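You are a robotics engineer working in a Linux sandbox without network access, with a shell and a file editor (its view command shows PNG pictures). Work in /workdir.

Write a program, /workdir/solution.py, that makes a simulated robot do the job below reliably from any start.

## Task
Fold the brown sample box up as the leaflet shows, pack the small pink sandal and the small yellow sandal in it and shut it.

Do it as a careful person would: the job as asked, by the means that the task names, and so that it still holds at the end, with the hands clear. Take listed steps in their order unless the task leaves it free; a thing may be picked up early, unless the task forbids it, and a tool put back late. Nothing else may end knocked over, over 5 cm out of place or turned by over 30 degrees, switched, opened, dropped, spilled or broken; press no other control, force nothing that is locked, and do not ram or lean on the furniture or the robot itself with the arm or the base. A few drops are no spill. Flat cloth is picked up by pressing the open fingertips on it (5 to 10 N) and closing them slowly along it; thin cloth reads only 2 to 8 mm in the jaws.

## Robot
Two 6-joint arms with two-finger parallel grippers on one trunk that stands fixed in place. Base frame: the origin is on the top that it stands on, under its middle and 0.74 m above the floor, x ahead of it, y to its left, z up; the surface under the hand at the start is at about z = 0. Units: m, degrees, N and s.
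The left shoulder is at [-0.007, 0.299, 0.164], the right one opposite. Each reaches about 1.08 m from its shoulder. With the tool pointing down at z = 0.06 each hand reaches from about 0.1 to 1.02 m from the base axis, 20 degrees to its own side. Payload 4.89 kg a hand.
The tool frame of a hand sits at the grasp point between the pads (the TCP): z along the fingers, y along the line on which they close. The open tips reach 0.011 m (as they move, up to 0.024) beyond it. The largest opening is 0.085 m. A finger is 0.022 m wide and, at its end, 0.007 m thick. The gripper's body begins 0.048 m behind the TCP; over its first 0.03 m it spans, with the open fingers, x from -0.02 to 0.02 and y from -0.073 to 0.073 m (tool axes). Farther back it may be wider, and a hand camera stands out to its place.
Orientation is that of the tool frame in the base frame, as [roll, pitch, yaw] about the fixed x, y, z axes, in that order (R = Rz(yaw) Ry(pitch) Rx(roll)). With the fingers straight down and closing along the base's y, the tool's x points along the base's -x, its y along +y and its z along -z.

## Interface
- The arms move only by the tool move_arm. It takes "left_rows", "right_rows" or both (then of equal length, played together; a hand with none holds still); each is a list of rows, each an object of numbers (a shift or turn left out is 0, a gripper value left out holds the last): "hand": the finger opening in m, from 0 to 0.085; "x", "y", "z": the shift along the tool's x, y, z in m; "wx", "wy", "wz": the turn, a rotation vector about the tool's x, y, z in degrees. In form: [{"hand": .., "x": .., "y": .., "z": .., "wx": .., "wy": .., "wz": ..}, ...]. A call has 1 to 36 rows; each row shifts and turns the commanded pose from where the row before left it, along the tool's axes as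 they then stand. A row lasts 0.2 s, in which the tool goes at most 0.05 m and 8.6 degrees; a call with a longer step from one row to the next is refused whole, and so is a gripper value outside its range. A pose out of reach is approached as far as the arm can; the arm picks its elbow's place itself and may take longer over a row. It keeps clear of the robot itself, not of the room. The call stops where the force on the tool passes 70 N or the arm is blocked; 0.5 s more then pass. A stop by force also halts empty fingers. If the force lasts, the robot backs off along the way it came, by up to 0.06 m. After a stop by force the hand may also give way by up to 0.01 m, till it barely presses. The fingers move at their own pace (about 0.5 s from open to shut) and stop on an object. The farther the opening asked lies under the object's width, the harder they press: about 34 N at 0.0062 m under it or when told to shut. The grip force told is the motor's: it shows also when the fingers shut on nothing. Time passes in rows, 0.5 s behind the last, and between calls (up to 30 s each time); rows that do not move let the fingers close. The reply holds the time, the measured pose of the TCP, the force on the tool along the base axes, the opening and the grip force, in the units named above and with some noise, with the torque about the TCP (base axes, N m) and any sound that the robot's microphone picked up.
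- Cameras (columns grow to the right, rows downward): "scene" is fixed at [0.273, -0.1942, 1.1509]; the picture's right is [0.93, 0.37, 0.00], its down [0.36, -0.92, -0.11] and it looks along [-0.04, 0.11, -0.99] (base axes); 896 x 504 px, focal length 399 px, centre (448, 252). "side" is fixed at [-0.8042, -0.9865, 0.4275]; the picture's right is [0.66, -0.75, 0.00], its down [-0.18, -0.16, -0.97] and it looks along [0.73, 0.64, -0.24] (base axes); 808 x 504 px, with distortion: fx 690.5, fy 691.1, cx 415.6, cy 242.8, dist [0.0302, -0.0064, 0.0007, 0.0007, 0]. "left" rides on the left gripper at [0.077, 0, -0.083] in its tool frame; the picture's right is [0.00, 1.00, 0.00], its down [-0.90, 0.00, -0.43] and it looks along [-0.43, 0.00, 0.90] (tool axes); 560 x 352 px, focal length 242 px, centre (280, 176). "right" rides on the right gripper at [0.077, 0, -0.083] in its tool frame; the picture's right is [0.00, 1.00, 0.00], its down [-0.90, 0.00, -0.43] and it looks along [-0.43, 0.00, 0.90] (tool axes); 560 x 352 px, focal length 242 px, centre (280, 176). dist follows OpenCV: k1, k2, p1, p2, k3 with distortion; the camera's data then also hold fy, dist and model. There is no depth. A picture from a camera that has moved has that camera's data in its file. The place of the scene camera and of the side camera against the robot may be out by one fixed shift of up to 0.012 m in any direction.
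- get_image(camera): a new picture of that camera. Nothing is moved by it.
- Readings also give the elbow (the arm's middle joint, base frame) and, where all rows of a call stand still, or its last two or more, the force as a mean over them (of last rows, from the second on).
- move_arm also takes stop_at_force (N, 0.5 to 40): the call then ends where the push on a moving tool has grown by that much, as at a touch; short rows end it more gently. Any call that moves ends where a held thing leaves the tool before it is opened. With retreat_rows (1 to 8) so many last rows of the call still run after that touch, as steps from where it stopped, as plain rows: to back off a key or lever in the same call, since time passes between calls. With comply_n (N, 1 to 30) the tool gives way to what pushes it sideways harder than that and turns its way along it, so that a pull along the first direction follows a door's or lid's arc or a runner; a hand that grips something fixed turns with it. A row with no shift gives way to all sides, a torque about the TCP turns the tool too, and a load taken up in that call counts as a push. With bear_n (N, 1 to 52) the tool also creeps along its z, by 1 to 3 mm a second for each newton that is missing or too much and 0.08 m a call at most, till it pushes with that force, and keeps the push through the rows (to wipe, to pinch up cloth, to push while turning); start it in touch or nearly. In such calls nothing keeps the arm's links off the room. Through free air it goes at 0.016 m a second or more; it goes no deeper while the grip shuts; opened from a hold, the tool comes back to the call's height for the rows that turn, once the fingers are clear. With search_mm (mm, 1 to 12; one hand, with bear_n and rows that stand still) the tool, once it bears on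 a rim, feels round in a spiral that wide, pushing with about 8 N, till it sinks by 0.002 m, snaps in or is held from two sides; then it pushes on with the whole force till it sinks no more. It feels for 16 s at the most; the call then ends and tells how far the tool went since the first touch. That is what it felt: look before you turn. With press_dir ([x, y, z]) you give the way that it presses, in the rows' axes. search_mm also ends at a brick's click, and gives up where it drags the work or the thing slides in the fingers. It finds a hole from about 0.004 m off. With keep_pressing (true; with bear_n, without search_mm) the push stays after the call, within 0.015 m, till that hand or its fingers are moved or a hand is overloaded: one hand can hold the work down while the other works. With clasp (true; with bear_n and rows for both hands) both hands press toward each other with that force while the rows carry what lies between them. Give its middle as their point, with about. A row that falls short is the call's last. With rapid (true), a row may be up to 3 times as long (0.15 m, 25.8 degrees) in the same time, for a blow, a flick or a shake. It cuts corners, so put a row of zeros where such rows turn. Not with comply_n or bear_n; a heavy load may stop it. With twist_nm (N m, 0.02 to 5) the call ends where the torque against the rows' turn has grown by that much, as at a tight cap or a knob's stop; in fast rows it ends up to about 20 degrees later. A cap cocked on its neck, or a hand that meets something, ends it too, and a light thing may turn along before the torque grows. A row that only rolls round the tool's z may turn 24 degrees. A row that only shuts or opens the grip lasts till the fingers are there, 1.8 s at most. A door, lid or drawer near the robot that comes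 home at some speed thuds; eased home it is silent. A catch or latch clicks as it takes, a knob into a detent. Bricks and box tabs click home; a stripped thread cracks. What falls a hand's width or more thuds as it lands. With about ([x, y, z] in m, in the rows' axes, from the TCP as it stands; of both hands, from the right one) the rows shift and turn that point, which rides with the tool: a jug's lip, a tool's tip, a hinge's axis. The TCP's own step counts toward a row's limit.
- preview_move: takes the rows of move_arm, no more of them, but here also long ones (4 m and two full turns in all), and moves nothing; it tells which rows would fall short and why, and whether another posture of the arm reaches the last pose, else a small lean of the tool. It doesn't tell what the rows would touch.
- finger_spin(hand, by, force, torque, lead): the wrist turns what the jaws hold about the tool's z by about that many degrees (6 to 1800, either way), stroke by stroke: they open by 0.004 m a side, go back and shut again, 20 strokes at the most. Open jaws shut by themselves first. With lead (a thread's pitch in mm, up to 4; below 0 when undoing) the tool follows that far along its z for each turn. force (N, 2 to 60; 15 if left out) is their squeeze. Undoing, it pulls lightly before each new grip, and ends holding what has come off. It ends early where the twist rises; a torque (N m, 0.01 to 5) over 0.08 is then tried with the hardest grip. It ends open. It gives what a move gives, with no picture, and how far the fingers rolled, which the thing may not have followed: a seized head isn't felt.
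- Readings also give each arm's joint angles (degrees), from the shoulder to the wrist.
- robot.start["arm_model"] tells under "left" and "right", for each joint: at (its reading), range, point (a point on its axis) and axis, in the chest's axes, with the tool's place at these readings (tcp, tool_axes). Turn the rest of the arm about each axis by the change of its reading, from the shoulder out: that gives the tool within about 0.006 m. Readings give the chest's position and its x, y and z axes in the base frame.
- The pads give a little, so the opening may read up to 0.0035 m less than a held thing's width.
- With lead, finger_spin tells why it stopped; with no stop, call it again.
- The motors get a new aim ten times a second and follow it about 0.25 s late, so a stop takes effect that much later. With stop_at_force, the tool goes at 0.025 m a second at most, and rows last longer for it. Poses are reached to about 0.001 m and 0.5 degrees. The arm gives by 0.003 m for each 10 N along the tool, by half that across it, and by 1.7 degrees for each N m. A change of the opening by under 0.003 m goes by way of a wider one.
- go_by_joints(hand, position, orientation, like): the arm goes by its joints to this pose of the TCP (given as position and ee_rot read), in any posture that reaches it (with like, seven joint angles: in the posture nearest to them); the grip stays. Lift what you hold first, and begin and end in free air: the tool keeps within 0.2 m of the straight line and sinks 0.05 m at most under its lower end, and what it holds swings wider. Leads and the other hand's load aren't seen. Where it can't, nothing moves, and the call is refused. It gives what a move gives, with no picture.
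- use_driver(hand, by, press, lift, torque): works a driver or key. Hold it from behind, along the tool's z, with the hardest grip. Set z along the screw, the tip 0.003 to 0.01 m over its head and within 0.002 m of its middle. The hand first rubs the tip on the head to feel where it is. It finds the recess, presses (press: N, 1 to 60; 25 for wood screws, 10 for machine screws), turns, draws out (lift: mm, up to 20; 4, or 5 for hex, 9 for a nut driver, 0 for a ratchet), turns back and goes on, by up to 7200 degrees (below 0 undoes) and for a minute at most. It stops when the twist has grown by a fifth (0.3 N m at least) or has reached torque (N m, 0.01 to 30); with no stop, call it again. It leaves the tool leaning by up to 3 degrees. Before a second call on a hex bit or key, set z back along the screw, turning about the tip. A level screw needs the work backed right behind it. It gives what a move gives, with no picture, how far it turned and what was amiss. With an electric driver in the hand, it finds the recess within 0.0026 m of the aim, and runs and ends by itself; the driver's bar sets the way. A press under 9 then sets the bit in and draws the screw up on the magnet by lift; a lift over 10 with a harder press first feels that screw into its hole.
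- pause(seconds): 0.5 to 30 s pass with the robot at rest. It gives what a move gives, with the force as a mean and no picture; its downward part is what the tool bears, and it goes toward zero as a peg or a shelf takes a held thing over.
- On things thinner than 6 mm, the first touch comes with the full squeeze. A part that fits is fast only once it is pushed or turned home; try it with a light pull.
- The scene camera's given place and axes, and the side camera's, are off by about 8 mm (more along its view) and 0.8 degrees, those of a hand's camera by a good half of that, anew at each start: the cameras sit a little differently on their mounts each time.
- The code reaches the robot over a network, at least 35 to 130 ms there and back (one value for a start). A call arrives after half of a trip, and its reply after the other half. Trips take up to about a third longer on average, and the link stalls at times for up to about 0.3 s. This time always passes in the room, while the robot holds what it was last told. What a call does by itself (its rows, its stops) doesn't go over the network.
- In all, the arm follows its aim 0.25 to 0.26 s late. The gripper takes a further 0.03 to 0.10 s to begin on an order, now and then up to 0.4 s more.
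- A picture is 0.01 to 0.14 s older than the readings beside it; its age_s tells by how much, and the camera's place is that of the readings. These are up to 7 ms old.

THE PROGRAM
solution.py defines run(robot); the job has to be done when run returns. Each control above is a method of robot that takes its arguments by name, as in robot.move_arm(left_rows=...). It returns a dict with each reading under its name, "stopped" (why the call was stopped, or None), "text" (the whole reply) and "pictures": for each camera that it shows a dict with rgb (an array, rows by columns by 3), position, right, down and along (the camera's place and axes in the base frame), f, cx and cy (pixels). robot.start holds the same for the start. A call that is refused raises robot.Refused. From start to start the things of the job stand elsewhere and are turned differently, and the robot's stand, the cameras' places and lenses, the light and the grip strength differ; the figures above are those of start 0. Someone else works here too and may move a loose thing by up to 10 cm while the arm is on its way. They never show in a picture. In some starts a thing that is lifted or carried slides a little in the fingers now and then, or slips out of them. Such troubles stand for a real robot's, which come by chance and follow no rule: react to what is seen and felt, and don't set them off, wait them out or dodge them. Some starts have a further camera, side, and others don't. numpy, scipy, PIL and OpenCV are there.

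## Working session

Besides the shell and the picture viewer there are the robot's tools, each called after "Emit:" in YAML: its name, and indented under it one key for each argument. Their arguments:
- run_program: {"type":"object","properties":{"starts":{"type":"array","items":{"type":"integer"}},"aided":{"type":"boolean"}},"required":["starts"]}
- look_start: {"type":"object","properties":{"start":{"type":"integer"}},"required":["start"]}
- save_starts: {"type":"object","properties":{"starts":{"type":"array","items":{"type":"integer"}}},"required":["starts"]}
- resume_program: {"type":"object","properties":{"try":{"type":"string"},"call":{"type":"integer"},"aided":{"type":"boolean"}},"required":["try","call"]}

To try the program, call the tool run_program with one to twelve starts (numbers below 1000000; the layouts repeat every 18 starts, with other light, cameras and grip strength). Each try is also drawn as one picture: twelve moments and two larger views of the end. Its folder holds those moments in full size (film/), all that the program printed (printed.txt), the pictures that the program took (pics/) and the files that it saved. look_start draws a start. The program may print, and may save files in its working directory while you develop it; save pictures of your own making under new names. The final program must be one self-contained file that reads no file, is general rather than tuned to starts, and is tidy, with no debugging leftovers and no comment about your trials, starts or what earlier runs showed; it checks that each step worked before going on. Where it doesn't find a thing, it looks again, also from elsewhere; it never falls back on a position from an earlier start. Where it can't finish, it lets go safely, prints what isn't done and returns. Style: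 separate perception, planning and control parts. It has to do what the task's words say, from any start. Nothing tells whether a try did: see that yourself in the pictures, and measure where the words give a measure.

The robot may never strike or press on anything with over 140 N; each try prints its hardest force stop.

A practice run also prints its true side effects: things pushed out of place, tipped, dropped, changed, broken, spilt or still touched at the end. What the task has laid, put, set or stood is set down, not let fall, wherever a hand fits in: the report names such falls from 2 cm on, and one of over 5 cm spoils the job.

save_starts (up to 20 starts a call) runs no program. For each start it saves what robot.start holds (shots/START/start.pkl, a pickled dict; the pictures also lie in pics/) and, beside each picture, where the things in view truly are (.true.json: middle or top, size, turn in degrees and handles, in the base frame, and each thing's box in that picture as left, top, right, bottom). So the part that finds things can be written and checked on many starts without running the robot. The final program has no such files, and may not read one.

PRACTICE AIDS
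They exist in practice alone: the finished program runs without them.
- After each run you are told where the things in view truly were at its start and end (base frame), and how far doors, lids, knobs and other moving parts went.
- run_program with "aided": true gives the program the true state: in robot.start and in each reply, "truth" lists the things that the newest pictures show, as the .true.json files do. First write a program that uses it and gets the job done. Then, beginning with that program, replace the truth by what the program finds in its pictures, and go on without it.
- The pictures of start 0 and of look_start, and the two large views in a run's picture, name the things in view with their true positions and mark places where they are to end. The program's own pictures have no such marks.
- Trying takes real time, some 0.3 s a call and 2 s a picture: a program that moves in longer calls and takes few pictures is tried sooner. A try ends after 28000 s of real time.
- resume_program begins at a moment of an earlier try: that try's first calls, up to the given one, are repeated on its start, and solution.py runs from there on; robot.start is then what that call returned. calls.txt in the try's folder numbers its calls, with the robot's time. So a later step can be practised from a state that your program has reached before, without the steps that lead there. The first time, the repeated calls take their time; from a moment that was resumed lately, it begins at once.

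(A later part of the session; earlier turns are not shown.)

```bash
cd /workdir; cat src/b_kin.py src/c_plan.py src/d_view.py
```

```text
# ----------------------------------------------------------------------------------------------
# Planning: arm kinematics and clearances
# ----------------------------------------------------------------------------------------------

MIRROR = {"right": vec(1, 1, 1), "left": vec(1, -1, 1)}
SHOULDER = vec(0.06, -0.42, 0.164)
JOINT_RANGE = np.array([[-170, 170], [-95, 112], [2, 164], [-66, 273], [-170, 170], [-175, 175]], float)
UPPER_ARM, FOREARM, WRIST_OFFSET, WRIST_LINK, TOOL_LENGTH = 0.425, 0.392, 0.134, 0.1, 0.242
RADII = vec(0.082, 0.06, 0.05, 0.055, 0.038, 0.04, 0.04, 0.04,
            0.042, 0.024, *[0.011, 0.011, 0.018, 0.018, 0.014, 0.014], *[0.006] * 4)
FOREARM_LINK, HAND_LINK, PAD_LINK = 4, 8, 16
POLE = [((0, 0, 0), (0, 0, 0.04), 0.05), ((0.03, 0, 0.085), (-0.1, 0, 0.085), 0.035), ((-0.01, 0, 0.09), (-0.16, 0, 1.0), 0.035)]
FOOTINGS = [(SHOULDER * m * vec(1, 1, 0), SHOULDER * m, 0.095) for m in MIRROR.values()]


def capsules(parts):
    """Parts (end, end, radius) as arrays of ends and of radii."""
    return np.array([part[:2] for part in parts], float), vec(*[part[2] for part in parts])


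def tip_reach(opening):
    """How far the fingertips stand out beyond the grasp point."""
    return np.sqrt(0.0575 ** 2 - (opening / 2 - 0.0057) ** 2) - 0.033


def level(angles):
    return np.stack([np.cos(angles), np.sin(angles), 0 * angles], -1)


def inverse_kinematics(hand, positions, axes):
    """The joint angles for each of the tool poses; not a number where a pose is out of reach."""
    m = MIRROR[hand]
    z, x = axes[..., 2] * m, axes[..., 0] * m
    wrist = positions * m - TOOL_LENGTH * z - SHOULDER
    with np.errstate(invalid="ignore"):
        pan = np.arctan2(wrist[..., 1], wrist[..., 0]) - np.arcsin(WRIST_OFFSET / np.hypot(wrist[..., 0], wrist[..., 1]))
        ahead, aside = level(pan), level(pan + np.pi / 2)
        link = np.cross(z, aside)
        size = np.sqrt(dots(link, link))
        link /= np.where(size < 0.2, np.nan, size)[..., None]
        root = wrist - WRIST_LINK * link
        r, h = dots(root, ahead), root[..., 2]
        elbow = np.arccos((r * r + h * h - UPPER_ARM ** 2 - FOREARM ** 2) / (2 * UPPER_ARM * FOREARM))
        lift = np.arctan2(r, h) - np.arctan2(FOREARM * np.sin(elbow), UPPER_ARM + FOREARM * np.cos(elbow))
        q = np.degrees(np.stack([pan, lift, elbow, lift + elbow - np.arctan2(-link[..., 2], dots(link, ahead)),
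                                 np.arccos(dots(z, aside)), np.arctan2(dots(np.cross(x, link), z), -dots(link, x))], -1))
        q[..., 3] = (q[..., 3] + 66) % 360 - 66
    return q


def forward_kinematics(hand, q):
    """The tool's place and axes, and the two ends of each arm link, for each set of joint angles."""
    m, q = MIRROR[hand], np.radians(q)
    ahead, aside = level(q[..., 0]), level(q[..., 0] + np.pi / 2)
    lift, elbow, bend, tilt, roll = (q[..., i, None] for i in range(1, 6))
    upper = np.sin(lift) * ahead + np.cos(lift) * UP
    fore = np.sin(lift + elbow) * ahead + np.cos(lift + elbow) * UP
    link = np.cos(lift + elbow - bend) * ahead - np.sin(lift + elbow - bend) * UP
    z = np.cos(tilt) * aside + np.sin(tilt) * np.cross(aside, link)
    x = -np.cos(roll) * link - np.sin(roll) * np.cross(z, link)
    shoulder = SHOULDER + 0 * aside
    hub = shoulder + 0.138 * aside
    joint = shoulder + 0.007 * aside + UPPER_ARM * upper
    first = joint + FOREARM * fore
    second = first + (WRIST_OFFSET - 0.007) * aside
    wrist = second + WRIST_LINK * link
    links = np.array([(shoulder - 0.16 * UP, shoulder - 0.01 * UP), (hub - 0.1 * aside, hub + 0.02 * aside),
                      (hub, hub + 0.4 * upper), (joint + 0.02 * aside, joint + 0.14 * aside),
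                      (joint + 0.01 * fore, first), (first - 0.02 * aside, first + 0.12 * aside),
                      (second - 0.01 * link, second + 0.11 * link), (wrist - 0.02 * z, wrist + 0.06 * z)])
    return ((wrist + TOOL_LENGTH * z) * m, np.stack([x * m, np.cross(z * m, x * m), z * m], -1),
            np.moveaxis(links, (0, 1), (-3, -2)) * m)


def hand_links(opening):
    """The gripper's body, camera, knuckles and pads in the tool frame."""
    t, half, o = tip_reach(opening), opening / 2, 0 * opening
    links = [((o, o, o - 0.15), (o, o, o - 0.1)), ((o + 0.08, o - 0.008, o - 0.09), (o + 0.08, o + 0.008, o - 0.09))]
    links += [((o, s * (half + 0.022), t - 0.052), (o, s * (0.052 + opening * 0.12), -0.065 - opening / 4)) for s in (1, -1)]
    links += [((o, s * (half + 0.008), t - 0.05), (o, o + s * 0.013, o - 0.077)) for s in (1, -1)]
    links += [((o, s * (half + 0.012), t - 0.045), (o, s * (half + 0.02), t - 0.052)) for s in (1, -1)]
    links += [((o + x, s * (half + 0.004), t - 0.005), (o + x, s * (half + 0.008), t - 0.04))
              for s in (1, -1) for x in (-0.006, 0.006)]
    return np.moveaxis(np.array(links), (0, 1, 2), (-3, -2, -1))


def capsule_gap(first, second):
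    """The least distance between two sets of capsules, each as (pairs of ends, radii)."""
    a, b = first[0][..., 0, :], second[0][..., 0, :]
    u, v = first[0][..., 1, :] - a, second[0][..., 1, :] - b
    bt, vt = b.swapaxes(-1, -2), v.swapaxes(-1, -2)
    uu, uv, vv = dots(u, u)[..., None] + 1e-12, u @ vt, dots(v, v)[..., None, :] + 1e-12
    uw, vw = dots(u, a)[..., None] - u @ bt, a @ vt - dots(v, b)[..., None, :]
    ww = dots(a, a)[..., None] + dots(b, b)[..., None, :] - 2 * a @ bt
    s = np.clip((uv * vw - vv * uw) / np.maximum(uu * vv - uv * uv, 1e-14), 0, 1)
    t = np.clip((uv * s + vw) / vv, 0, 1)
    s = np.clip((uv * t - uw) / uu, 0, 1)
    apart = np.sqrt(np.abs(ww + s * (s * uu + 2 * uw - 2 * t * uv) + t * (t * vv - 2 * vw)))
    return (apart - first[1][:, None] - second[1]).min((-1, -2))


class Postures:
    """One arm at an array of joint angles, as capsules."""

    def __init__(self, hand, q, openings):
        self.hand, self.reached = hand, ~np.isnan(q).any(-1)
        self.q, self.openings = np.nan_to_num(q), openings + np.zeros(q.shape[:-1])
        self.positions, self.axes, arm = forward_kinematics(hand, self.q)
        gripper = hand_links(self.openings) @ self.axes.swapaxes(-1, -2)[..., None, :, :]
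        self.links = np.concatenate([arm, gripper + self.positions[..., None, None, :]], -3)

    @classmethod
    def along(cls, hand, *paths):
        """The postures at the tool poses of paths that are all of one length."""
        positions, axes, openings = (np.array([[pose[i] for pose in path] for path in paths]) for i in range(3))
        return cls(hand, inverse_kinematics(hand, positions, axes), openings)

    def __getitem__(self, index):
        some = copy.copy(self)
        vars(some).update({name: values[index] for name, values in vars(self).items() if name != "hand"})
        return some

    def part(self, first=0, last=None):
        return self.links[..., first:last, :, :], RADII[first:last]

    def lowest(self, first, last=None):
        return (self.links[..., first:last, :, 2].min(-1) - RADII[first:last]).min(-1)

    def own_margin(self):
        """What is to spare toward the joint limits, the table, the pole and the arm itself."""
        joints = np.minimum(self.q - JOINT_RANGE[:, 0], JOINT_RANGE[:, 1] - self.q).min(-1)
        beyond = self.part(FOREARM_LINK + 1, PAD_LINK)
        return np.where(self.reached, np.min([
            (joints - 3) * 0.003, self.lowest(FOREARM_LINK, HAND_LINK + 2) - 0.01, capsule_gap(self.part(1), capsules(POLE)),
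            capsule_gap(beyond, self.part(0, 1)) - 0.025, capsule_gap(beyond, self.part(1, 3)) - 0.045,
            capsule_gap(self.part(HAND_LINK, PAD_LINK), self.part(FOREARM_LINK, FOREARM_LINK + 1)) - 0.045], 0), -1.0)

    def margin_to(self, other):
        """What is to spare toward the other arm in all of its postures."""
        gaps = []
        for own, others, least in (((0, HAND_LINK), (0, PAD_LINK - 4), 0.042), ((HAND_LINK, PAD_LINK - 4), (0, HAND_LINK), 0.042),
                                   ((HAND_LINK, PAD_LINK - 4), (HAND_LINK, PAD_LINK - 4), 0.025)):
            ends, radii = other.part(*others)
            ends = ends.reshape(-1, 2, 3)
            gaps.append(capsule_gap(self.part(*own), (ends, np.resize(radii, len(ends)))) - least)
        return np.min(gaps, 0)

# ----------------------------------------------------------------------------------------------
# Planning: the room, the box and free paths
# ----------------------------------------------------------------------------------------------

FRINGE = 0.025
RESTS = {"left": [(vec(0.3, 0.3, 0.3), pointing_down(180), 0.0)],
         "right": [(vec(0.36, -0.42, 0.3), pointing_down(180), 0.0), (vec(-0.235, -0.625, 0.35), pointing_down(35), 0.0)]}


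def panel_edges(box, angles):
    """The two ends of each panel's edges, and which of these edges are raised."""
    corners = [(slab[::2] + slab[1::2]) / 2 @ axes.T + origin for slab, axes, origin in zip(SLABS, *panel_frames(box, angles))]
    ends = np.concatenate([np.stack([ring, np.roll(ring, -1, 0)], 1) for ring in corners])
    return ends, ends[..., 2].mean(1) > 0.011


def sandal_parts(sandal):
    return [(sandal.at(-0.048, 0), sandal.at(0, 0), 0.02), (sandal.at(0.02, 0, 0.003), sandal.at(0.042, 0, 0.003), 0.027)]


class Room:
    """What there is to keep clear of: heaps and loose things, the box's raised panels, and what lies beyond the work area."""

    def __init__(self, heaps=(), loose=(), walls=(), floor=0.075):
        self.things, self.walls, self.floor = [*heaps, *loose], list(walls), floor
        self.fringed = [*((*heap[:2], heap[2] + FRINGE) for heap in heaps), *loose]

    def margin(self, postures, walls=False):
        ends, radii = postures.part(FOREARM_LINK)
        x, y, z = np.moveaxis(ends, -1, 0)
        beyond = np.maximum((0.7 * z - np.maximum(x - 0.49, -0.72 - y)) / 1.22, z - 0.27)
        margins = [postures.own_margin(), (beyond.min(-1) - radii).min(-1)]
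        if self.things:
            margins.append(capsule_gap((ends, radii), capsules(self.things)))
        if walls and self.walls:
            margins += [capsule_gap(postures.part(1, HAND_LINK), capsules(self.walls)) - 0.025,
                        capsule_gap(postures.part(HAND_LINK), capsules(self.walls))]
        return np.min(margins, 0)

    def scores(self, postures, costs, walls=False):
        """The least margin along each path, less its cost; a jump of the wrist counts as a failure."""
        jumps = (np.abs(np.diff(postures.q, axis=-2)) > 120).any((-1, -2))
        return np.where(jumps, -1.0, np.minimum(self.margin(postures, walls).min(-1), 0.03)) - costs

    def crowding(self, boxes, angles):
        """For each of the box's places, how deep its raised edges and its flat ones get into other things."""
        ends, up = panel_edges(Place(0, 0, 0), angles)
        ends = np.array([ends @ box.axes.T + box.origin for box in boxes])[:, :, None]
        raised_gaps = capsule_gap((ends[:, up], vec(0.006)), capsules(self.fringed + POLE + FOOTINGS))
        flat_gaps = capsule_gap((ends[:, ~up], vec(0.0)), capsules(self.fringed)) if self.things else np.zeros((len(boxes), 0))
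        return -raised_gaps.min(1, initial=0.0), -flat_gaps.min(1, initial=0.0)


def free_path(start, goal, margin):
    """Joint angles from start to goal along which margin(q) doesn't get worse than at the ends."""
    least = min(0.0, *margin(np.array([start, goal]))) - 0.002

    def reach(a, b):
        shares = steps(0, 1, 2.5 / max(2.5, np.abs(b - a).max()))
        blocked = margin(a + (b - a) * shares[:, None]) < least
        return np.argmax(blocked) / len(shares) if blocked.any() else 1.0

    if reach(start, goal) == 1.0:
        return [start, goal]
    rng = np.random.default_rng(1)
    low = np.maximum(np.minimum(start, goal) - vec(35, 35, 45, 45, 30, 40), JOINT_RANGE[:, 0])
    high = np.minimum(np.maximum(start, goal) + vec(35, 35, 45, 45, 30, 40), JOINT_RANGE[:, 1])
    low[4], high[4] = max(low[4], 20), min(high[4], 160)
    weight = vec(1, 1, 1, 0.5, 0.5, 0.2)
    trees = [([start], [-1]), ([goal], [-1])]

    def grow(tree, target):
        near = int(np.argmin(np.abs((np.array(tree[0]) - target) * weight).sum(1)))
        share = reach(tree[0][near], target)
        if share > 0:
            tree[0].append(tree[0][near] + (target - tree[0][near]) * (share if share == 1.0 else 0.8 * share))
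            tree[1].append(near)
        return share

    def branch(tree):
        nodes, i = [], len(tree[0]) - 1
        while i >= 0:
            nodes.append(tree[0][i])
            i = tree[1][i]
        return nodes

    for count in range(400):
        first, second = trees[count % 2], trees[1 - count % 2]
        if grow(first, rng.uniform(low, high)) > 0 and grow(second, first[0][-1]) == 1.0:
            path = branch(trees[0])[::-1] + branch(trees[1])[1:]
            for _ in range(40):
                if len(path) < 3:
                    break
                i = int(rng.integers(len(path) - 2))
                j = int(rng.integers(i + 1, len(path) - 1))
                a = path[i] + (path[i + 1] - path[i]) * rng.uniform() ** 2
                b = path[j + 1] + (path[j] - path[j + 1]) * rng.uniform() ** 2
                if reach(path[i], path[j + 1]) == 1.0:
                    path = path[:i + 1] + path[j + 1:]
                elif reach(a, b) == 1.0:
                    path = path[:i + 1] + [a, b] + path[j + 1:]
            return path
    return None


def plan_travel(room, hand, start, goal, other, load=0.0):
    """Tool poses that lead through free air from start to goal, or None; load tells how far a held thing stands out."""
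    opening, other = max(start[2], goal[2]), Postures.along(OTHER[hand], [other])
    ends = Postures.along(hand, [(*end[:2], opening) for end in (start, goal)])
    lowest = min(room.floor + load / 2, ends.lowest(HAND_LINK).min())

    def margin(q):
        postures = Postures(hand, q, opening)
        margins = [room.margin(postures, True), postures.margin_to(other), postures.lowest(HAND_LINK) - lowest]
        if load:
            held = np.repeat(postures.positions[:, None, None], 2, 2)
            margins.append(capsule_gap((held, vec(load)), capsules(POLE + FOOTINGS + room.walls)))
        return np.min(margins, 0)

    if not ends.reached.all() or ends.margin_to(other)[0, 1] < -0.006:
        return None
    corners = free_path(*ends.q[0], margin)
    if corners is None:
        return None
    path, last = [], start
    joints = np.array([a + (b - a) * share for a, b in zip(corners, corners[1:])
                       for share in steps(0, 1, 1 / max(1.0, np.abs(b - a).max()))])
    dense = [(position, axes, goal[2]) for position, axes in zip(*forward_kinematics(hand, joints)[:2])]
    for here, ahead in zip(dense, dense[1:]):
        if np.linalg.norm(ahead[0] - last[0]) > 0.047 or np.trace(last[1].T @ ahead[1]) < 1 + 2 * cosd(8.2):
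            path.append(here)
            last = here
    return path + [goal]


def free_rests(room, hand):
    return [pose for pose in RESTS[hand] if room.margin(Postures.along(hand, [pose]), True).min() > 0]


def plan_legs(room, aims, goals, load=0.0):
    """The travels (hand, path) that bring both hands to their goals; one may first have to make way."""
    orders = [[(hand, goals[hand]), (OTHER[hand], goals[OTHER[hand]])] for hand in HANDS[::-1]]
    orders += [[(hand, rest), (OTHER[hand], goals[OTHER[hand]]), (hand, goals[hand])]
               for hand in HANDS for rest in free_rests(room, hand)]
    for order in orders:
        now, legs = dict(aims), []
        for hand, goal in order:
            if not alike(now[hand], goal):
                legs.append((hand, plan_travel(room, hand, now[hand], goal, now[OTHER[hand]], load)))
                now[hand] = goal
                if legs[-1][1] is None:
                    break
        else:
            return legs
    return None


def alike(first, second):
    return np.linalg.norm(first[0] - second[0]) < 0.012 and np.trace(first[1].T @ second[1]) > 1 + 2 * cosd(5)


def tip_pose(tip, axes, opening=0.0):
    """The tool pose that has the middle between the fingertips at tip."""
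    return tip - tip_reach(opening) * axes[:, 2], axes, opening


def opened(pose, opening):
    return pose[0], pose[1], opening


def backed(pose, distance):
    return pose[0] - distance * pose[1][:, 2], pose[1], pose[2]


def raised(pose, height):
    return pose[0] + height * UP, pose[1], pose[2]


LEANING = [(lean, pointing_down(yaw, lean, toward)) for lean in (0, 17, 34)
           for toward in (range(0, 360, 45) if lean else (0,)) for yaw in range(0, 360, 45)]
TIPS, HOVER = vec(0.011, 0.007, 0), 0.08
HOPELESS, FAIR, AMPLE = -0.005, 0.0, 0.016


def touching(spot, normal, axes):
    """The pose in which the closed fingertips touch a surface at the spot."""
    return tip_pose(spot + axes @ (TIPS * np.clip(20 * normal @ axes, -1, 1)), axes)


def pins(spots, cost=0.0):
    """The ways (cost, pose) to press the fingertips down on one of the spots."""
    return [(cost + lean * 1e-4, touching(spot, UP, axes)) for spot in spots for lean, axes in LEANING]


def usable_holds(room, hand, holds):
    """Those of the holds that the hand can take: their numbers, postures (on the card and over it) and scores."""
    costs, poses = zip(*holds)
    postures = Postures.along(hand, *[(pose, backed(pose, HOVER), raised(pose, 0.012)) for pose in poses])
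    scores = np.minimum(room.scores(postures[:, :1], vec(*costs)), room.scores(postures[:, 1:], vec(*costs), True))
    kept = np.flatnonzero(scores > HOPELESS)
    return kept, postures[kept, 0], postures[kept, 1], scores[kept]


def plan_pair(room, options, hands=HANDS, shunned=()):
    """The best of the options (cost, path, holds, detail): one hand follows the path while the other takes a hold.

    Returns its score, and the working hand with the numbers of the option and of the hold."""
    options, best, usable = list(options), (HOPELESS, None), {}
    postures = {hand: Postures.along(hand, *[option[1] for option in options]) for hand in hands}
    ranked = sorted(((own - 0.01 * ((hand, i) in shunned), hand, i) for hand in hands
                     for i, own in enumerate(room.scores(postures[hand], vec(*[option[0] for option in options])))), reverse=True)
    for own, hand, i in ranked:
        if own <= best[0] or best[0] >= AMPLE:
            break
        holds = options[i][2]
        if (hand, id(holds)) not in usable:
            usable[hand, id(holds)] = usable_holds(room, OTHER[hand], holds)
        numbers, pressing, hovering, margins = usable[hand, id(holds)]
        if len(numbers):
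            margins = np.min([margins, pressing.margin_to(postures[hand][i]), hovering.margin_to(postures[hand][i, :1])], 0)
            if margins.max() > best[0]:
                best = (min(own, margins.max()), (hand, i, numbers[np.argmax(margins)]))
    return best


def plan_alone(room, options, stands, walls=False):
    """The best of the options (cost, path) for one hand; stands tells, for each hand that may work, where the other may stand.

    Returns its score, and the working hand with the option's number and the other hand's pose."""
    options, best = list(options), (HOPELESS, None)
    for hand, others in stands.items():
        postures = Postures.along(hand, *[path for _, path in options])
        costs = vec(*[cost for cost, _ in options])
        own = room.scores(postures, costs, walls)
        kept = np.flatnonzero(own > best[0])
        for rank, other in enumerate(others if len(kept) else ()):
            apart = postures[kept].margin_to(Postures.along(OTHER[hand], [other])).min(-1)
            margins = np.minimum(own[kept], apart + 0.01 - costs[kept]) - 0.003 * rank - (apart < 0)
            if margins.max() > best[0]:
                best = (margins.max(), (hand, kept[np.argmax(margins)], other))
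    return best


# ----------------------------------------------------------------------------------------------
# Planning: looks and moves of the whole box
# ----------------------------------------------------------------------------------------------

HAND_CAMERA, SIGHT = vec(0.077, 0, -0.083), unit(vec(-0.22, 0, 0.97))
SIDE_PLACE, FRONT_PLACE, FLAP_PLACE = Place(0.2, -0.135, 28), Place(0.16, -0.13, -4), Place(0.16, -0.19, 45)
WING_PLACE, LID_PLACE = Place(0.155, -0.195, 65), Place(0.19, -0.13, 37)
WORK_PLACES = (SIDE_PLACE, FRONT_PLACE, FLAP_PLACE, WING_PLACE, LID_PLACE)


def viewpoints(target, distance, yaw):
    """Tool poses from which the hand's camera sees the target above the fingers, with the camera side near that yaw."""
    for aside in (0, 45, -45, 90, -90, 135, -135, 180):
        for lean, toward in ((0, 0), *((20, toward) for toward in range(0, 360, 45))):
            axes = pointing_down(yaw + aside, lean, toward)
            yield abs(aside) * 1e-4 + lean * 2e-4, [(target - axes @ (distance * SIGHT + HAND_CAMERA), axes, 0.0)]


def places_round(place, reach, turns):
    """Places round the given one, the nearest first."""
    shifts = [(x, y, swing) for x in np.linspace(-reach, reach, 9) for y in np.linspace(-reach, reach, 9) for swing in turns]
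    shifts.sort(key=lambda shift: math.hypot(shift[0], shift[1], 0.003 * shift[2]))
    return [Place(place.origin[0] + x, place.origin[1] + y, place.angle + swing) for x, y, swing in shifts]


def plan_route(room, box, goal, angles):
    """The box's places on its way to the goal, bent aside where that keeps it off other things."""
    swing, shift = wrap(goal.angle - box.angle), goal.origin - box.origin
    shares, routes = steps(0, 1, 1 / max(1, abs(swing) / 7, np.linalg.norm(shift) / 0.02)), []
    for bend in grid_over((-0.05, -0.05), (5, 5), 0.025).reshape(-1, 3):
        route = [Place(*(box.origin + share * shift + sind(180 * share) * bend)[:2], box.angle + share * swing) for share in shares]
        high, low = room.crowding(route, angles)
        routes.append((np.mean(20 * high + low) + 0.3 * np.linalg.norm(bend), route))
    return min(routes, key=lambda costed: costed[0])[1]


def drag_load(box, heaps):
    """The point at which the flat blank resists sliding: its middle, or nearer a heap that lies on it."""
    middle = box.at(0, -0.06)
    upon = [heap[0] * vec(1, 1, 0) for heap in heaps if off_blank(box, heap[0]) < heap[2]]
    return np.mean([middle, *upon[:1] * 2], 0)


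def drag_paths(box, goal, load):
    """Closed fingertips slide the flat blank, in line with its load if they can. The card lags behind them."""
    shift = 1.45 * (goal.origin - box.origin)
    for u in (0, 0.05, -0.05):
        for v in (0.04, 0, -0.04, -0.115, -0.18, -0.23):
            for yaw in range(0, 360, 45):
                start = tip_pose(box.at(u, v, CARD), pointing_down(yaw))
                lever = abs(cross(unit(shift), box.at(u, v) - load)[2])
                yield 0.1 * lever + 0.02 * abs(u + 0.3 * shift @ box.u), [raised(start, HOVER), start, (start[0] + shift, *start[1:])]


def carry_paths(box, route, sides):
    """The box is slid along the route by a side wall."""
    for side in sides:
        for along in (0.0, 0.03, -0.03):
            for camera in (1, -1):
                crease = side_crease(box, side)
                held = crease.grasp(90, along, camera, 0.0)
                start = (held[0] + 0.016 * crease.out, held[1], 0.07)
                yield abs(along) * 0.05, [backed(start, 0.06), start, (*held[:2], 0.035), held] + [
                    side_crease(stage, side).grasp(90, along, camera, 0.0) for stage in route]
```

```bash
cd /workdir; cat src/e_fold.py src/f_pack.py src/i_ctrl.py
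```

```text
# ----------------------------------------------------------------------------------------------
# Planning: the folds
# ----------------------------------------------------------------------------------------------

SIDE_FOLD, EAR_FOLD, WING_FOLD, FLAP_FOLD = 174, 165, 178, 120
EAR_GRIP, GUIDE_V, FLAP_REST, TUCK_GAP = (0.053, 0.034), 0.0745, 62, 23.5
FINGER, LEDGE, RAKE = 0.0065, (0.0145, 0.009), -4


class Crease:
    """A crease that lies on the table, with the panel that hangs on it."""

    def __init__(self, middle, out, reach):
        self.middle, self.out, self.reach = middle + CARD / 2 * UP, out, reach
        self.along = cross(UP, out)

    def ray(self, angle):
        return cosd(angle) * self.out + sind(angle) * UP

    def point(self, angle, radius, along=0.0):
        return self.middle + along * self.along + radius * self.ray(angle)

    def grasp(self, angle, along, camera, opening, radius=0.05):
        return self.point(angle, radius, along), frame(-self.ray(angle), camera * self.along), opening


def side_crease(box, side):
    return Crease(box.at(side * HALF_U, 0), side * box.u, WALL + 0.0005)


def behind(angle):
    """Where upright closed fingertips stand from the spot that they touch on a panel at that angle."""
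    share = np.interp(angle, (115, 150), (1, 0))
    return FINGER + share * (LEDGE[0] - FINGER), -share * LEDGE[1]


class Stroke:
    """Closed fingertips on a flat panel: they push on its edge while it rises, then on its back."""

    def __init__(self, crease, along, yaw, lean):
        self.crease, self.along, self.lean = crease, along, lean
        self.axes = pointing_down(azimuth(crease.out) + yaw)
        self.start = self.at(crease.reach + FINGER + 0.009, 0.006, RAKE)

    def at(self, out, up, lean=0.0, along=None):
        """The fingertips that far out from the crease and over the table."""
        crease = self.crease
        tip = crease.point(0, out, self.along if along is None else along) + (up - CARD / 2) * UP
        return tip_pose(tip, turn(crease.along, lean) @ self.axes)

    def prise(self, radius, depth):
        """The arc on which friction takes the edge along."""
        return [self.at(radius * cosd(angle) + FINGER, radius * sind(angle) - depth, RAKE)
                for angle in (3, 7, 13, 20, 28, 36, 44, 52, 60, 68)]

    def pose(self, angle):
        reach = self.crease.reach
        if angle <= 90:
            return self.at(reach * cosd(angle) + LEDGE[0] - 0.002, max(0.002, reach * sind(angle) - 0.019))
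        out, up = behind(angle)
        return self.at((reach - 0.008) * cosd(angle) + out - 0.002, (reach - 0.008) * sind(angle) + up,
                       self.lean * np.interp(angle, (90, 135), (0, 1)),
                       np.interp(angle, (90, 150), (self.along, np.clip(self.along, -0.055, 0.055))))

    def arc(self, first, last, size):
        return [self.pose(angle) for angle in steps(first, last, size)]


def strokes(crease, places, last):
    """The ways to fold a flat panel over; places tells, for each place along its edge, the ways to pin the card."""
    for along, holds in places.items():
        for lean in (0, 25):
            for yaw in (90, -90):
                stroke = Stroke(crease, along, yaw, lean)
                yield lean * 2e-4, [raised(stroke.start, 0.085), stroke.start] + stroke.arc(45, last, 45), holds, stroke


def side_strokes(box, side, last):
    crease = side_crease(box, side)
    return strokes(crease, {along: pins([crease.point(0, -depth, along) + CARD / 2 * UP for depth in (0.12, 0.15, 0.18)])
                            for along in (0.0, -0.04, 0.04, -0.07, 0.07)}, last)


def wing_strokes(box, side, last):
    holds = pins([box.at(-side * u, v, CARD) for u in (0.02, 0.06) for v in (-0.175, -0.23, -0.28)])
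    holds += pins([box.at(-side * u, -0.12, CARD) for u in (-0.02, 0.02)], 0.004)
    return strokes(Crease(box.at(side * WING_U, -0.2425), side * box.u, WING), dict.fromkeys((0.0, 0.025, -0.025), holds), last)


def flap_strokes(box, last):
    holds = pins([box.at(u, v, CARD) for u in (0.0, 0.05, -0.05) for v in (-0.165, -0.195)])
    return strokes(Crease(box.at(0, FLAP_V), -box.v, FLAP), dict.fromkeys((0.0, 0.03, -0.03, 0.055, -0.055), holds), last)


def ear_twists(box, side, end, first):
    """An ear is grasped from above and turned round its upright crease, lifted a little where it passes the flat wall's edge."""
    corner, out = box.at(side * HALF_U, end * EAR_V, EAR_GRIP[1]), side * box.u
    holds = pins([box.at(u, v, CARD) for u, v in ((0, 0.18), (0.08, 0.19), (-0.08, 0.19), (-side * 0.04, -end * 0.03),
                                                  (0, -0.18), (0.08, -0.22), (0.12, -0.25), (0.07, -0.335))])
    for lean in (0, 15, -15):
        for camera in (1, -1):
            path = []
            for angle in (first, *steps(first, EAR_FOLD, 20)):
                ray = cosd(angle) * end * box.v - sind(angle) * out
                lift = bool(path) * np.interp(angle, (30, 70), (5, 0))
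                axes = frame(-cosd(lean - lift) * UP - sind(lean - lift) * ray, camera * ray)
                radius = EAR_GRIP[0] - 0.01 * sind(lean) - EAR_GRIP[1] * sind(lift)
                path.append(tip_pose(corner + radius * ray + EAR_GRIP[0] * sind(lift) * UP, axes))
            yield abs(lean) * 2e-4, [backed(opened(path[0], 0.035), 0.06), *path[::2], path[-1]], holds, path


def front_rolls(box):
    """The inner wall is raised and pushed on till the front wall stands; then the jaws roll it in."""
    crease = Crease(box.at(0, INNER_V - 0.002), box.v, WALL)
    holds = pins([box.at(u, v, CARD) for u in (0.0, 0.035, -0.035) for v in (-0.03, -0.05)])
    for along in (0.02, 0.03):
        stroke, rise, roll = Stroke(crease, along, 90, 0), [], []
        for front, hook, radius in ((0, 100, 0.036), (20, 92, 0.034), (45, 85, 0.033), (70, 80, 0.033), (88, 80, 0.035), (90, 86, 0.04)):
            fold = Crease(box.at(0, HALF_V), box.v, 0).point(front, INNER_V - 0.002 - HALF_V, along)
            tip = fold + radius * crease.ray(front + hook) + CARD / 2 * crease.ray(front + hook - 90)
            out, up = behind(front + hook)
            rise.append(tip_pose(tip + out * box.v + up * UP, stroke.axes))
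        for inner, outer, z in ((0.052, 0.08, 0.068), (0.052, 0.115, 0.068), (0.052, 0.115, 0.054), (0.052, 0.09, 0.05),
                                (0.056, 0.088, 0.04), (0.063, 0.088, 0.03), (0.072, 0.088, 0.025)):
            roll.append(tip_pose(box.at(-along, (inner + outer) / 2, z), stroke.axes, outer - inner))
        path = [raised(stroke.start, 0.085), stroke.start, rise[2], rise[-1], roll[2], roll[-1]]
        yield along - 0.02, path, holds, (stroke, rise, roll)


def rim_presses(box, side):
    """Closed fingertips on the rolled front wall's top, toward that side."""
    for u in (0.05, 0.065, 0.08):
        for lean in (0, 15, 30):
            for yaw in (0, 90, 180, 270):
                axes = pointing_down(box.angle + yaw, side * lean, box.angle)
                heel = (0.011 if yaw % 180 == 0 else FINGER) * sind(lean)
                pose = tip_pose(box.at(side * u, EAR_V - 0.003, RIM + heel), axes)
                yield lean * 1e-4 + u * 0.03, [raised(pose, 0.03), pose]


def lid_point(box, swing, along, far):
    """A point of the lid, far from its crease, when it has swung that much; the back wall goes first."""
    crease = Crease(box.at(0, -HALF_V), -box.v, 0)
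    hinge = crease.point(min(90, 0.97 * swing), -LID_V - HALF_V, along)
    return hinge + far * crease.ray(swing), crease


def lid_sweep(box, first, last):
    """The room that the lid, its wings and its flap pass through, as capsules."""
    lines = []
    for swing in (first, *steps(first, last, 12)):
        corner, crease = lid_point(box, swing, 0, LID)
        middle, front = (lid_point(box, swing, 0, far)[0] for far in (0.06, 0.136))
        inward = WING * crease.ray(swing + 90)
        lines += [(point - half * box.u, point + half * box.u) for point, half in
                  ((corner, 0.09), (corner + FLAP * crease.ray(swing + FLAP_REST), 0.078), (middle, 0.09))]
        lines += [(middle + inward + side * WING_U * box.u, front + inward + side * WING_U * box.u) for side in (1, -1)]
    return [(*line, 0.004) for line in lines]


def lid_lifts(box, ajar):
    """The lid is taken by a wing and stood up with the back wall, so that both stay ajar."""
    holds = pins([box.at(u, v, CARD) for u in (0.0, 0.05, -0.05) for v in (0.0, 0.035)])
    for side in (1, -1):
        for first, last in ((55, 140), (55, 125), (70, 135), (90, 135)):
            for camera in (1, -1):
                path = []
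                for swing in np.linspace(ajar, 90, 13):
                    point, crease = lid_point(box, swing, side * WING_U, 0.1)
                    lean = first + (last - first) * swing / 90
                    path.append((point + 0.033 * crease.ray(swing + 90), frame(-crease.ray(lean), camera * crease.ray(lean + 90)), 0.0))
                yield (90 - last + first) * 1e-4 + (camera < 0) * 0.004, [backed(opened(path[0], 0.04), 0.06), *path[::4]], holds, path


def straddle(box, along, axes, gap):
    """Open jaws with one fingertip behind the back wall and the other on the lid, which gapes that much."""
    forward = axes[:, 1] * np.sign(axes[:, 1] @ box.v)
    reach = 0.085 * forward @ box.v
    front = box.at(along, reach - HALF_V - CARD / 2, RIM + (reach - CARD / 2) * sind(gap) / cosd(gap))
    return tip_pose(front - 0.0425 * forward, axes, 0.085)


def lid_pushes(box):
    """The fingers get behind the lid that is ajar and push it over, till they straddle its crease."""
    holds = pins([box.at(u, EAR_V, RIM) for u in (0.095, -0.095)])
    for along in (0.0, 0.025, -0.025, 0.05, -0.05):
        for first in (0, 15):
            for last in (35, 30):
                for camera in (1, -1):
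                    path = []
                    for swing in (18, *steps(18, 135, 6.5)):
                        back = np.interp(swing, (40, 120), (first, last))
                        axes = turn(box.u, back) @ frame(-UP, camera * box.u)
                        corner, crease = lid_point(box, swing, along, LID)
                        if swing < 90 - back:
                            path.append(touching(corner + 0.03 * axes[:, 2] - 0.008 * box.v, crease.ray(-back), axes))
                        else:
                            spot = corner - np.interp(swing, (105, 135), (0.03, 0.05)) * crease.ray(swing)
                            path.append(touching(spot + 0.004 * crease.ray(swing - 90), crease.ray(swing - 90), axes))
                    path.insert(0, (path[0][0] - 0.025 * box.v, *path[0][1:]))
                    forward = turn(box.u, last) @ box.v
                    for opening in (0.02, 0.04, 0.06, 0.085):
                        position, _, before = path[-1]
                        path.append(tip_pose(position + tip_reach(before) * axes[:, 2] - (opening - before) / 2 * forward, axes, opening))
                    tuck = straddle(box, along, axes, TUCK_GAP)
                    path += [(tuck[0] - 0.008 * box.v + 0.012 * UP, *tuck[1:]), (tuck[0] - 0.005 * box.v, *tuck[1:]), tuck]
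                    yield ((35 - last) * 8e-4 + abs(along) * 0.05, [backed(path[0], 0.1), *path[::4], straddle(box, along, axes, 0)],
                           holds, (path, along))


def flap_shoves(box, along):
    """The fingers' narrow side pushes the flap's edge in over the front wall."""
    for aside in (0, 15, -15):
        for camera in (1, -1):
            start, middle, end = (
                tip_pose(box.at(along, v + TIPS[0], RIM + 0.004 + TIPS[1] * abs(sind(aside))),
                         turn(box.v, aside) @ turn(box.u, -forward) @ frame(-UP, camera * box.v))
                for v, forward in ((0.125, 0), (0.092, 0), (GUIDE_V, 10)))
            yield abs(aside) * 1e-4 + (camera < 0) * 0.1, [raised(start, 0.05), start, middle, end]

# ----------------------------------------------------------------------------------------------
# Planning: the sandals
# ----------------------------------------------------------------------------------------------

BALL, SANDAL_REACH = 0.022, 0.09
GRIPS = [(flip, lean, tilt) for flip in (0, 180) for lean in (0, 17, -17, 34, -34, 50, -50) for tilt in (0, 9, -9, 18, -18)]


def sandal_grasp(sandal, grip, opening, ground=0.0):
    """The jaws across the straps, their tips just over the ground; the wrist leans along the sandal and tilts across it."""
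    flip, lean, tilt = grip
    axes = turn(sandal.v, lean) @ turn(sandal.u, tilt) @ pointing_down(sandal.angle + flip)
    height = ground + 0.003 + 0.011 * abs(sind(lean)) + 0.033 * abs(sind(tilt))
    return sandal.at(BALL, 0, height) - tip_reach(0.052) * axes[:, 2], axes, opening


def grip_cost(grip):
    return abs(grip[1]) * 2e-4 + abs(grip[2]) * 7e-4


def sandal_path(sandal, grip, opening, ground=0.0):
    grasp = sandal_grasp(sandal, grip, opening, ground)
    return [raised(grasp, 0.125), grasp]


def plan_transfer(room, sandal, goals, grips, stands):
    """The best way to take a sandal to one of the goals (cost, place, ground): score, and hand, grip, goal and the other hand's pose."""
    best = (HOPELESS - 0.03, None)
    for hand, others in stands.items():
        postures = Postures.along(hand, *[sandal_path(sandal, grip, 0.072) for grip in grips])
        margins = room.scores(postures, 0.0, True)
        ranked = sorted(((min(margin, 0.008) - grip_cost(grip), i) for i, (margin, grip) in enumerate(zip(margins, grips))
                         if margin > HOPELESS), reverse=True)
        for own, i in ranked[:8]:
            if own > best[0]:
                clear = [other for other in others if postures[i].margin_to(Postures.along(OTHER[hand], [other])).min() > 0]
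                score, choice = plan_alone(room, [(cost, sandal_path(place, grips[i], 0.06, ground)) for cost, place, ground in goals],
                                           {hand: clear}, True)
                if choice and own + min(0.0, score - 0.008) > best[0]:
                    best = (own + min(0.0, score - 0.008), (hand, grips[i], goals[choice[1]], choice[2]))
    return best


def room_beside(sandal, boxes):
    """The gap between a sandal and the blank, over the box's places."""
    points = np.array([sandal.at(u, v) for u, v in SOLE[::2]])
    return min(off_blank(box, points).min() for box in boxes)


def parking_goals(room, boxes):
    """Free places that are out of the box's way and that an upright hand reaches."""
    places = [Place(x, y, angle) for x in np.arange(0.045, 0.34, 0.015) for y in np.arange(0.0, 0.28, 0.015) for angle in range(0, 360, 30)]
    ends = np.array([capsules(sandal_parts(place))[0] for place in places])
    gaps = np.min([capsule_gap((ends, vec(0.022, 0.034)), capsules(parts)) + slack
                   for parts, slack in ((room.things + POLE + FOOTINGS, 0.0), (room.fringed + POLE, 0.008))], 0)
    spare = [(min(gap, room_beside(place, boxes) - 0.02, 0.02), place) for gap, place in zip(gaps, places) if gap > 0]
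    spare = [(gap, place) for gap, place in spare if gap > 0]
    if not spare:
        return []
    reach = np.max([room.scores(Postures.along("left", *[sandal_path(place, (flip, 0, 0), 0.072) for _, place in spare]), 0.0)
                    for flip in (0, 180)], 0)
    goals = [(0.004 - 0.2 * gap + 0.3 * np.clip(0.008 - margin, 0, 0.015), place, 0.0) for (gap, place), margin in zip(spare, reach)]
    return [min(alike_goals, key=lambda goal: goal[0]) for angle in range(0, 360, 30) for half in (True, False)
            if (alike_goals := [goal for goal in goals if goal[1].angle == wrap(angle) and (goal[1].origin[0] < 0.16) == half])]


def packing_goals(box, others):
    """The places side by side in the box that no other sandal takes."""
    goals = [(0.0, Place(*box.at(u, -0.002)[:2], box.angle + swing), CARD) for u in (-0.033, 0.033) for swing in (90, -90)]
    return [goal for goal in goals if not any(goal[1].near(other, 0.05, 181) for other in others)]


def lies_in(box, sandal):
    u, v, _ = box.local(np.array([sandal.at(u, v) for u, v in SOLE])).T
    return (np.abs(u) < HALF_U).all() and (np.abs(v + 0.002) < HALF_V - 0.002).all()


# ----------------------------------------------------------------------------------------------
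# Control: the arms
# ----------------------------------------------------------------------------------------------

class Arms:
    """Moves the hands along tool poses (position, axes, opening) and keeps track of their aims."""

    def __init__(self, robot):
        self.robot, self.reading = robot, robot.start
        self.aim = {hand: (*self.pose(hand), min(0.085, max(0.0, self.width(hand)))) for hand in HANDS}

    def pose(self, hand):
        return (vec(*self.reading[hand + "_position"]),
                Rotation.from_euler("xyz", self.reading[hand + "_ee_rot"], degrees=True).as_matrix())

    def force(self, hand):
        return vec(*self.reading[hand + "_contact_force"])

    def width(self, hand):
        return self.reading[hand + "_gripper_width"]

    def astray(self, hand, way):
        slack = 0.006 + 0.0005 * np.linalg.norm(self.force(hand)) + 0.02 * way
        return np.linalg.norm(self.pose(hand)[0] - self.aim[hand][0]) > slack

    @staticmethod
    def between(start, path, step, swing):
        """The path cut into rows."""
        rows = []
        for pose in path:
            twist = Rotation.from_matrix(start[1].T @ pose[1]).as_rotvec()
            count = max(1, math.ceil(np.linalg.norm(pose[0] - start[0]) / step - 1e-9),
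                        math.ceil(math.degrees(np.linalg.norm(twist)) / swing - 1e-9))
            rows += [(start[0] + (pose[0] - start[0]) * i / count,
                      start[1] @ Rotation.from_rotvec(twist * i / count).as_matrix(), pose[2])
                     for i in range(1, count + 1)]
            start = pose
        return rows

    def send(self, hand, poses, **options):
        rows, (position, axes, opening) = [], self.aim[hand]
        for pose in poses:
            change = (*(axes.T @ (pose[0] - position)), *Rotation.from_matrix(axes.T @ pose[1]).as_rotvec(degrees=True))
            rows.append(dict(zip(("x", "y", "z", "wx", "wy", "wz"), map(float, change))))
            if abs(pose[2] - opening) > 1e-6:
                rows[-1]["hand"] = float(pose[2])
            position, axes, opening = pose
        self.reading = self.robot.move_arm(**{hand + "_rows": rows}, **options)
        way = np.linalg.norm(poses[-1][0] - self.aim[hand][0])
        self.aim[hand] = poses[-1]
        stopped, done = self.reading["stopped"], len(poses)
        if stopped:
            self.aim[OTHER[hand]] = (*self.pose(OTHER[hand]), self.aim[OTHER[hand]][2])
            row = re.search(r"row (\d+)", stopped)
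            done = min(done, int(row.group(1))) if row else done
        if stopped or self.astray(hand, way):
            self.aim[hand] = (*self.pose(hand), poses[done - 1][2])
            stopped = stopped or "fell short"
        return stopped, done

    def move(self, hand, *path, step=0.04, swing=7.5, settle=0, **options):
        """Follows the path; returns why it ended early, or None. A card's edge that leaves the pads is no stop."""
        rows, hold = self.between(self.aim[hand], path, step, swing), self.aim[OTHER[hand]]
        rows += [rows[-1]] * settle
        for _ in range(len(rows) // 36 + 12):
            stopped, done = self.send(hand, rows[:36], **options)
            if stopped and "held thing" not in stopped:
                return stopped
            if stopped:
                self.send(OTHER[hand], [hold])
            rows = self.between(self.aim[hand], rows[done - 1:], step, swing) if stopped else rows[done:]
            if not rows:
                return None
        return "stopped again and again"

    def must(self, hand, *path, **options):
        stopped = self.move(hand, *path, **options)
        if stopped:
            raise Failed(f"the {hand} hand was stopped ({stopped})")

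    def push(self, hand, direction, force, shifts):
        """Pushes that way with a steady force while the hand makes the shifts."""
        position, axes, opening = self.aim[hand]
        self.send(hand, [(position + shift, axes, opening) for shift in shifts],
                  bear_n=force, press_dir=[float(part) for part in direction @ axes])
        position, axes = self.pose(hand)
        self.aim[hand] = (position + 0.0004 * force * direction * (not self.reading["stopped"]), axes, opening)

    def settle(self, hand, pose):
        """Goes to a pose in free air and takes the place it reads there as its aim."""
        self.must(hand, pose, settle=2)
        self.aim[hand] = (*self.pose(hand), pose[2])

    def grip(self, hand, opening, settle=2):
        self.move(hand, (*self.aim[hand][:2], opening), settle=settle)
        return self.width(hand)

    def reach(self, room, goals, load=0.0):
        """Brings the hands through free air to their goals."""
        legs = plan_legs(room, self.aim, {**self.aim, **goals}, load)
        if legs is None:
            raise Failed("no free path for the hands")
        for hand, path in legs:
            self.must(hand, *path, step=0.048, swing=8.3, settle=1)
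            self.aim[hand] = (*self.pose(hand), path[-1][2])

    def stands(self, room, hands=HANDS):
        """For each of the hands, where the other one may stand meanwhile."""
        return {hand: [self.aim[OTHER[hand]], *free_rests(room, OTHER[hand])] for hand in hands}

    def bear_down(self, hand, pose, force):
        depth = force / 4500
        for _ in range(4):
            self.must(hand, raised(pose, -depth), step=0.005)
            if self.force(hand)[2] > force - 4:
                return
            depth += (force - self.force(hand)[2]) / 2800
        raise Failed("the card isn't felt under the fingertips")

    def pin(self, hand, pose, force):
        self.must(hand, backed(raised(pose, 0.004), 0.04), raised(pose, 0.004))
        self.bear_down(hand, pose, force)

    def unpin(self, hand, pose):
        self.must(hand, raised(pose, 0.002), raised(pose, 0.012), backed(raised(pose, 0.012), HOVER - 0.012))

    def let_go(self):
        """Lets go of the card and takes the hands up."""
        for hand in sorted(HANDS, key=lambda hand: -self.pose(hand)[0][2]):
            low = self.aim[hand] = (*self.pose(hand), self.aim[hand][2])
            if low[0][2] > 0.13 and self.width(hand) < low[2] + 0.0015:
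                continue
            rise = [raised(low, 0.01), raised(low, max(0.03, 0.15 - low[0][2]))]
            if self.width(hand) < 0.0012:
                self.move(hand, *rise)
                continue
            for opening in (np.clip(self.width(hand) + 0.008, 0.055, 0.085), 0.085):
                self.move(hand, (*low[:2], self.aim[hand][2]), step=0.02)
                self.grip(hand, opening, 3)
                self.move(hand, *[opened(pose, opening) for pose in rise], step=0.02)
                if opening == 0.085 or self.grip(hand, 0.0, 3) < 0.0012:
                    break
```

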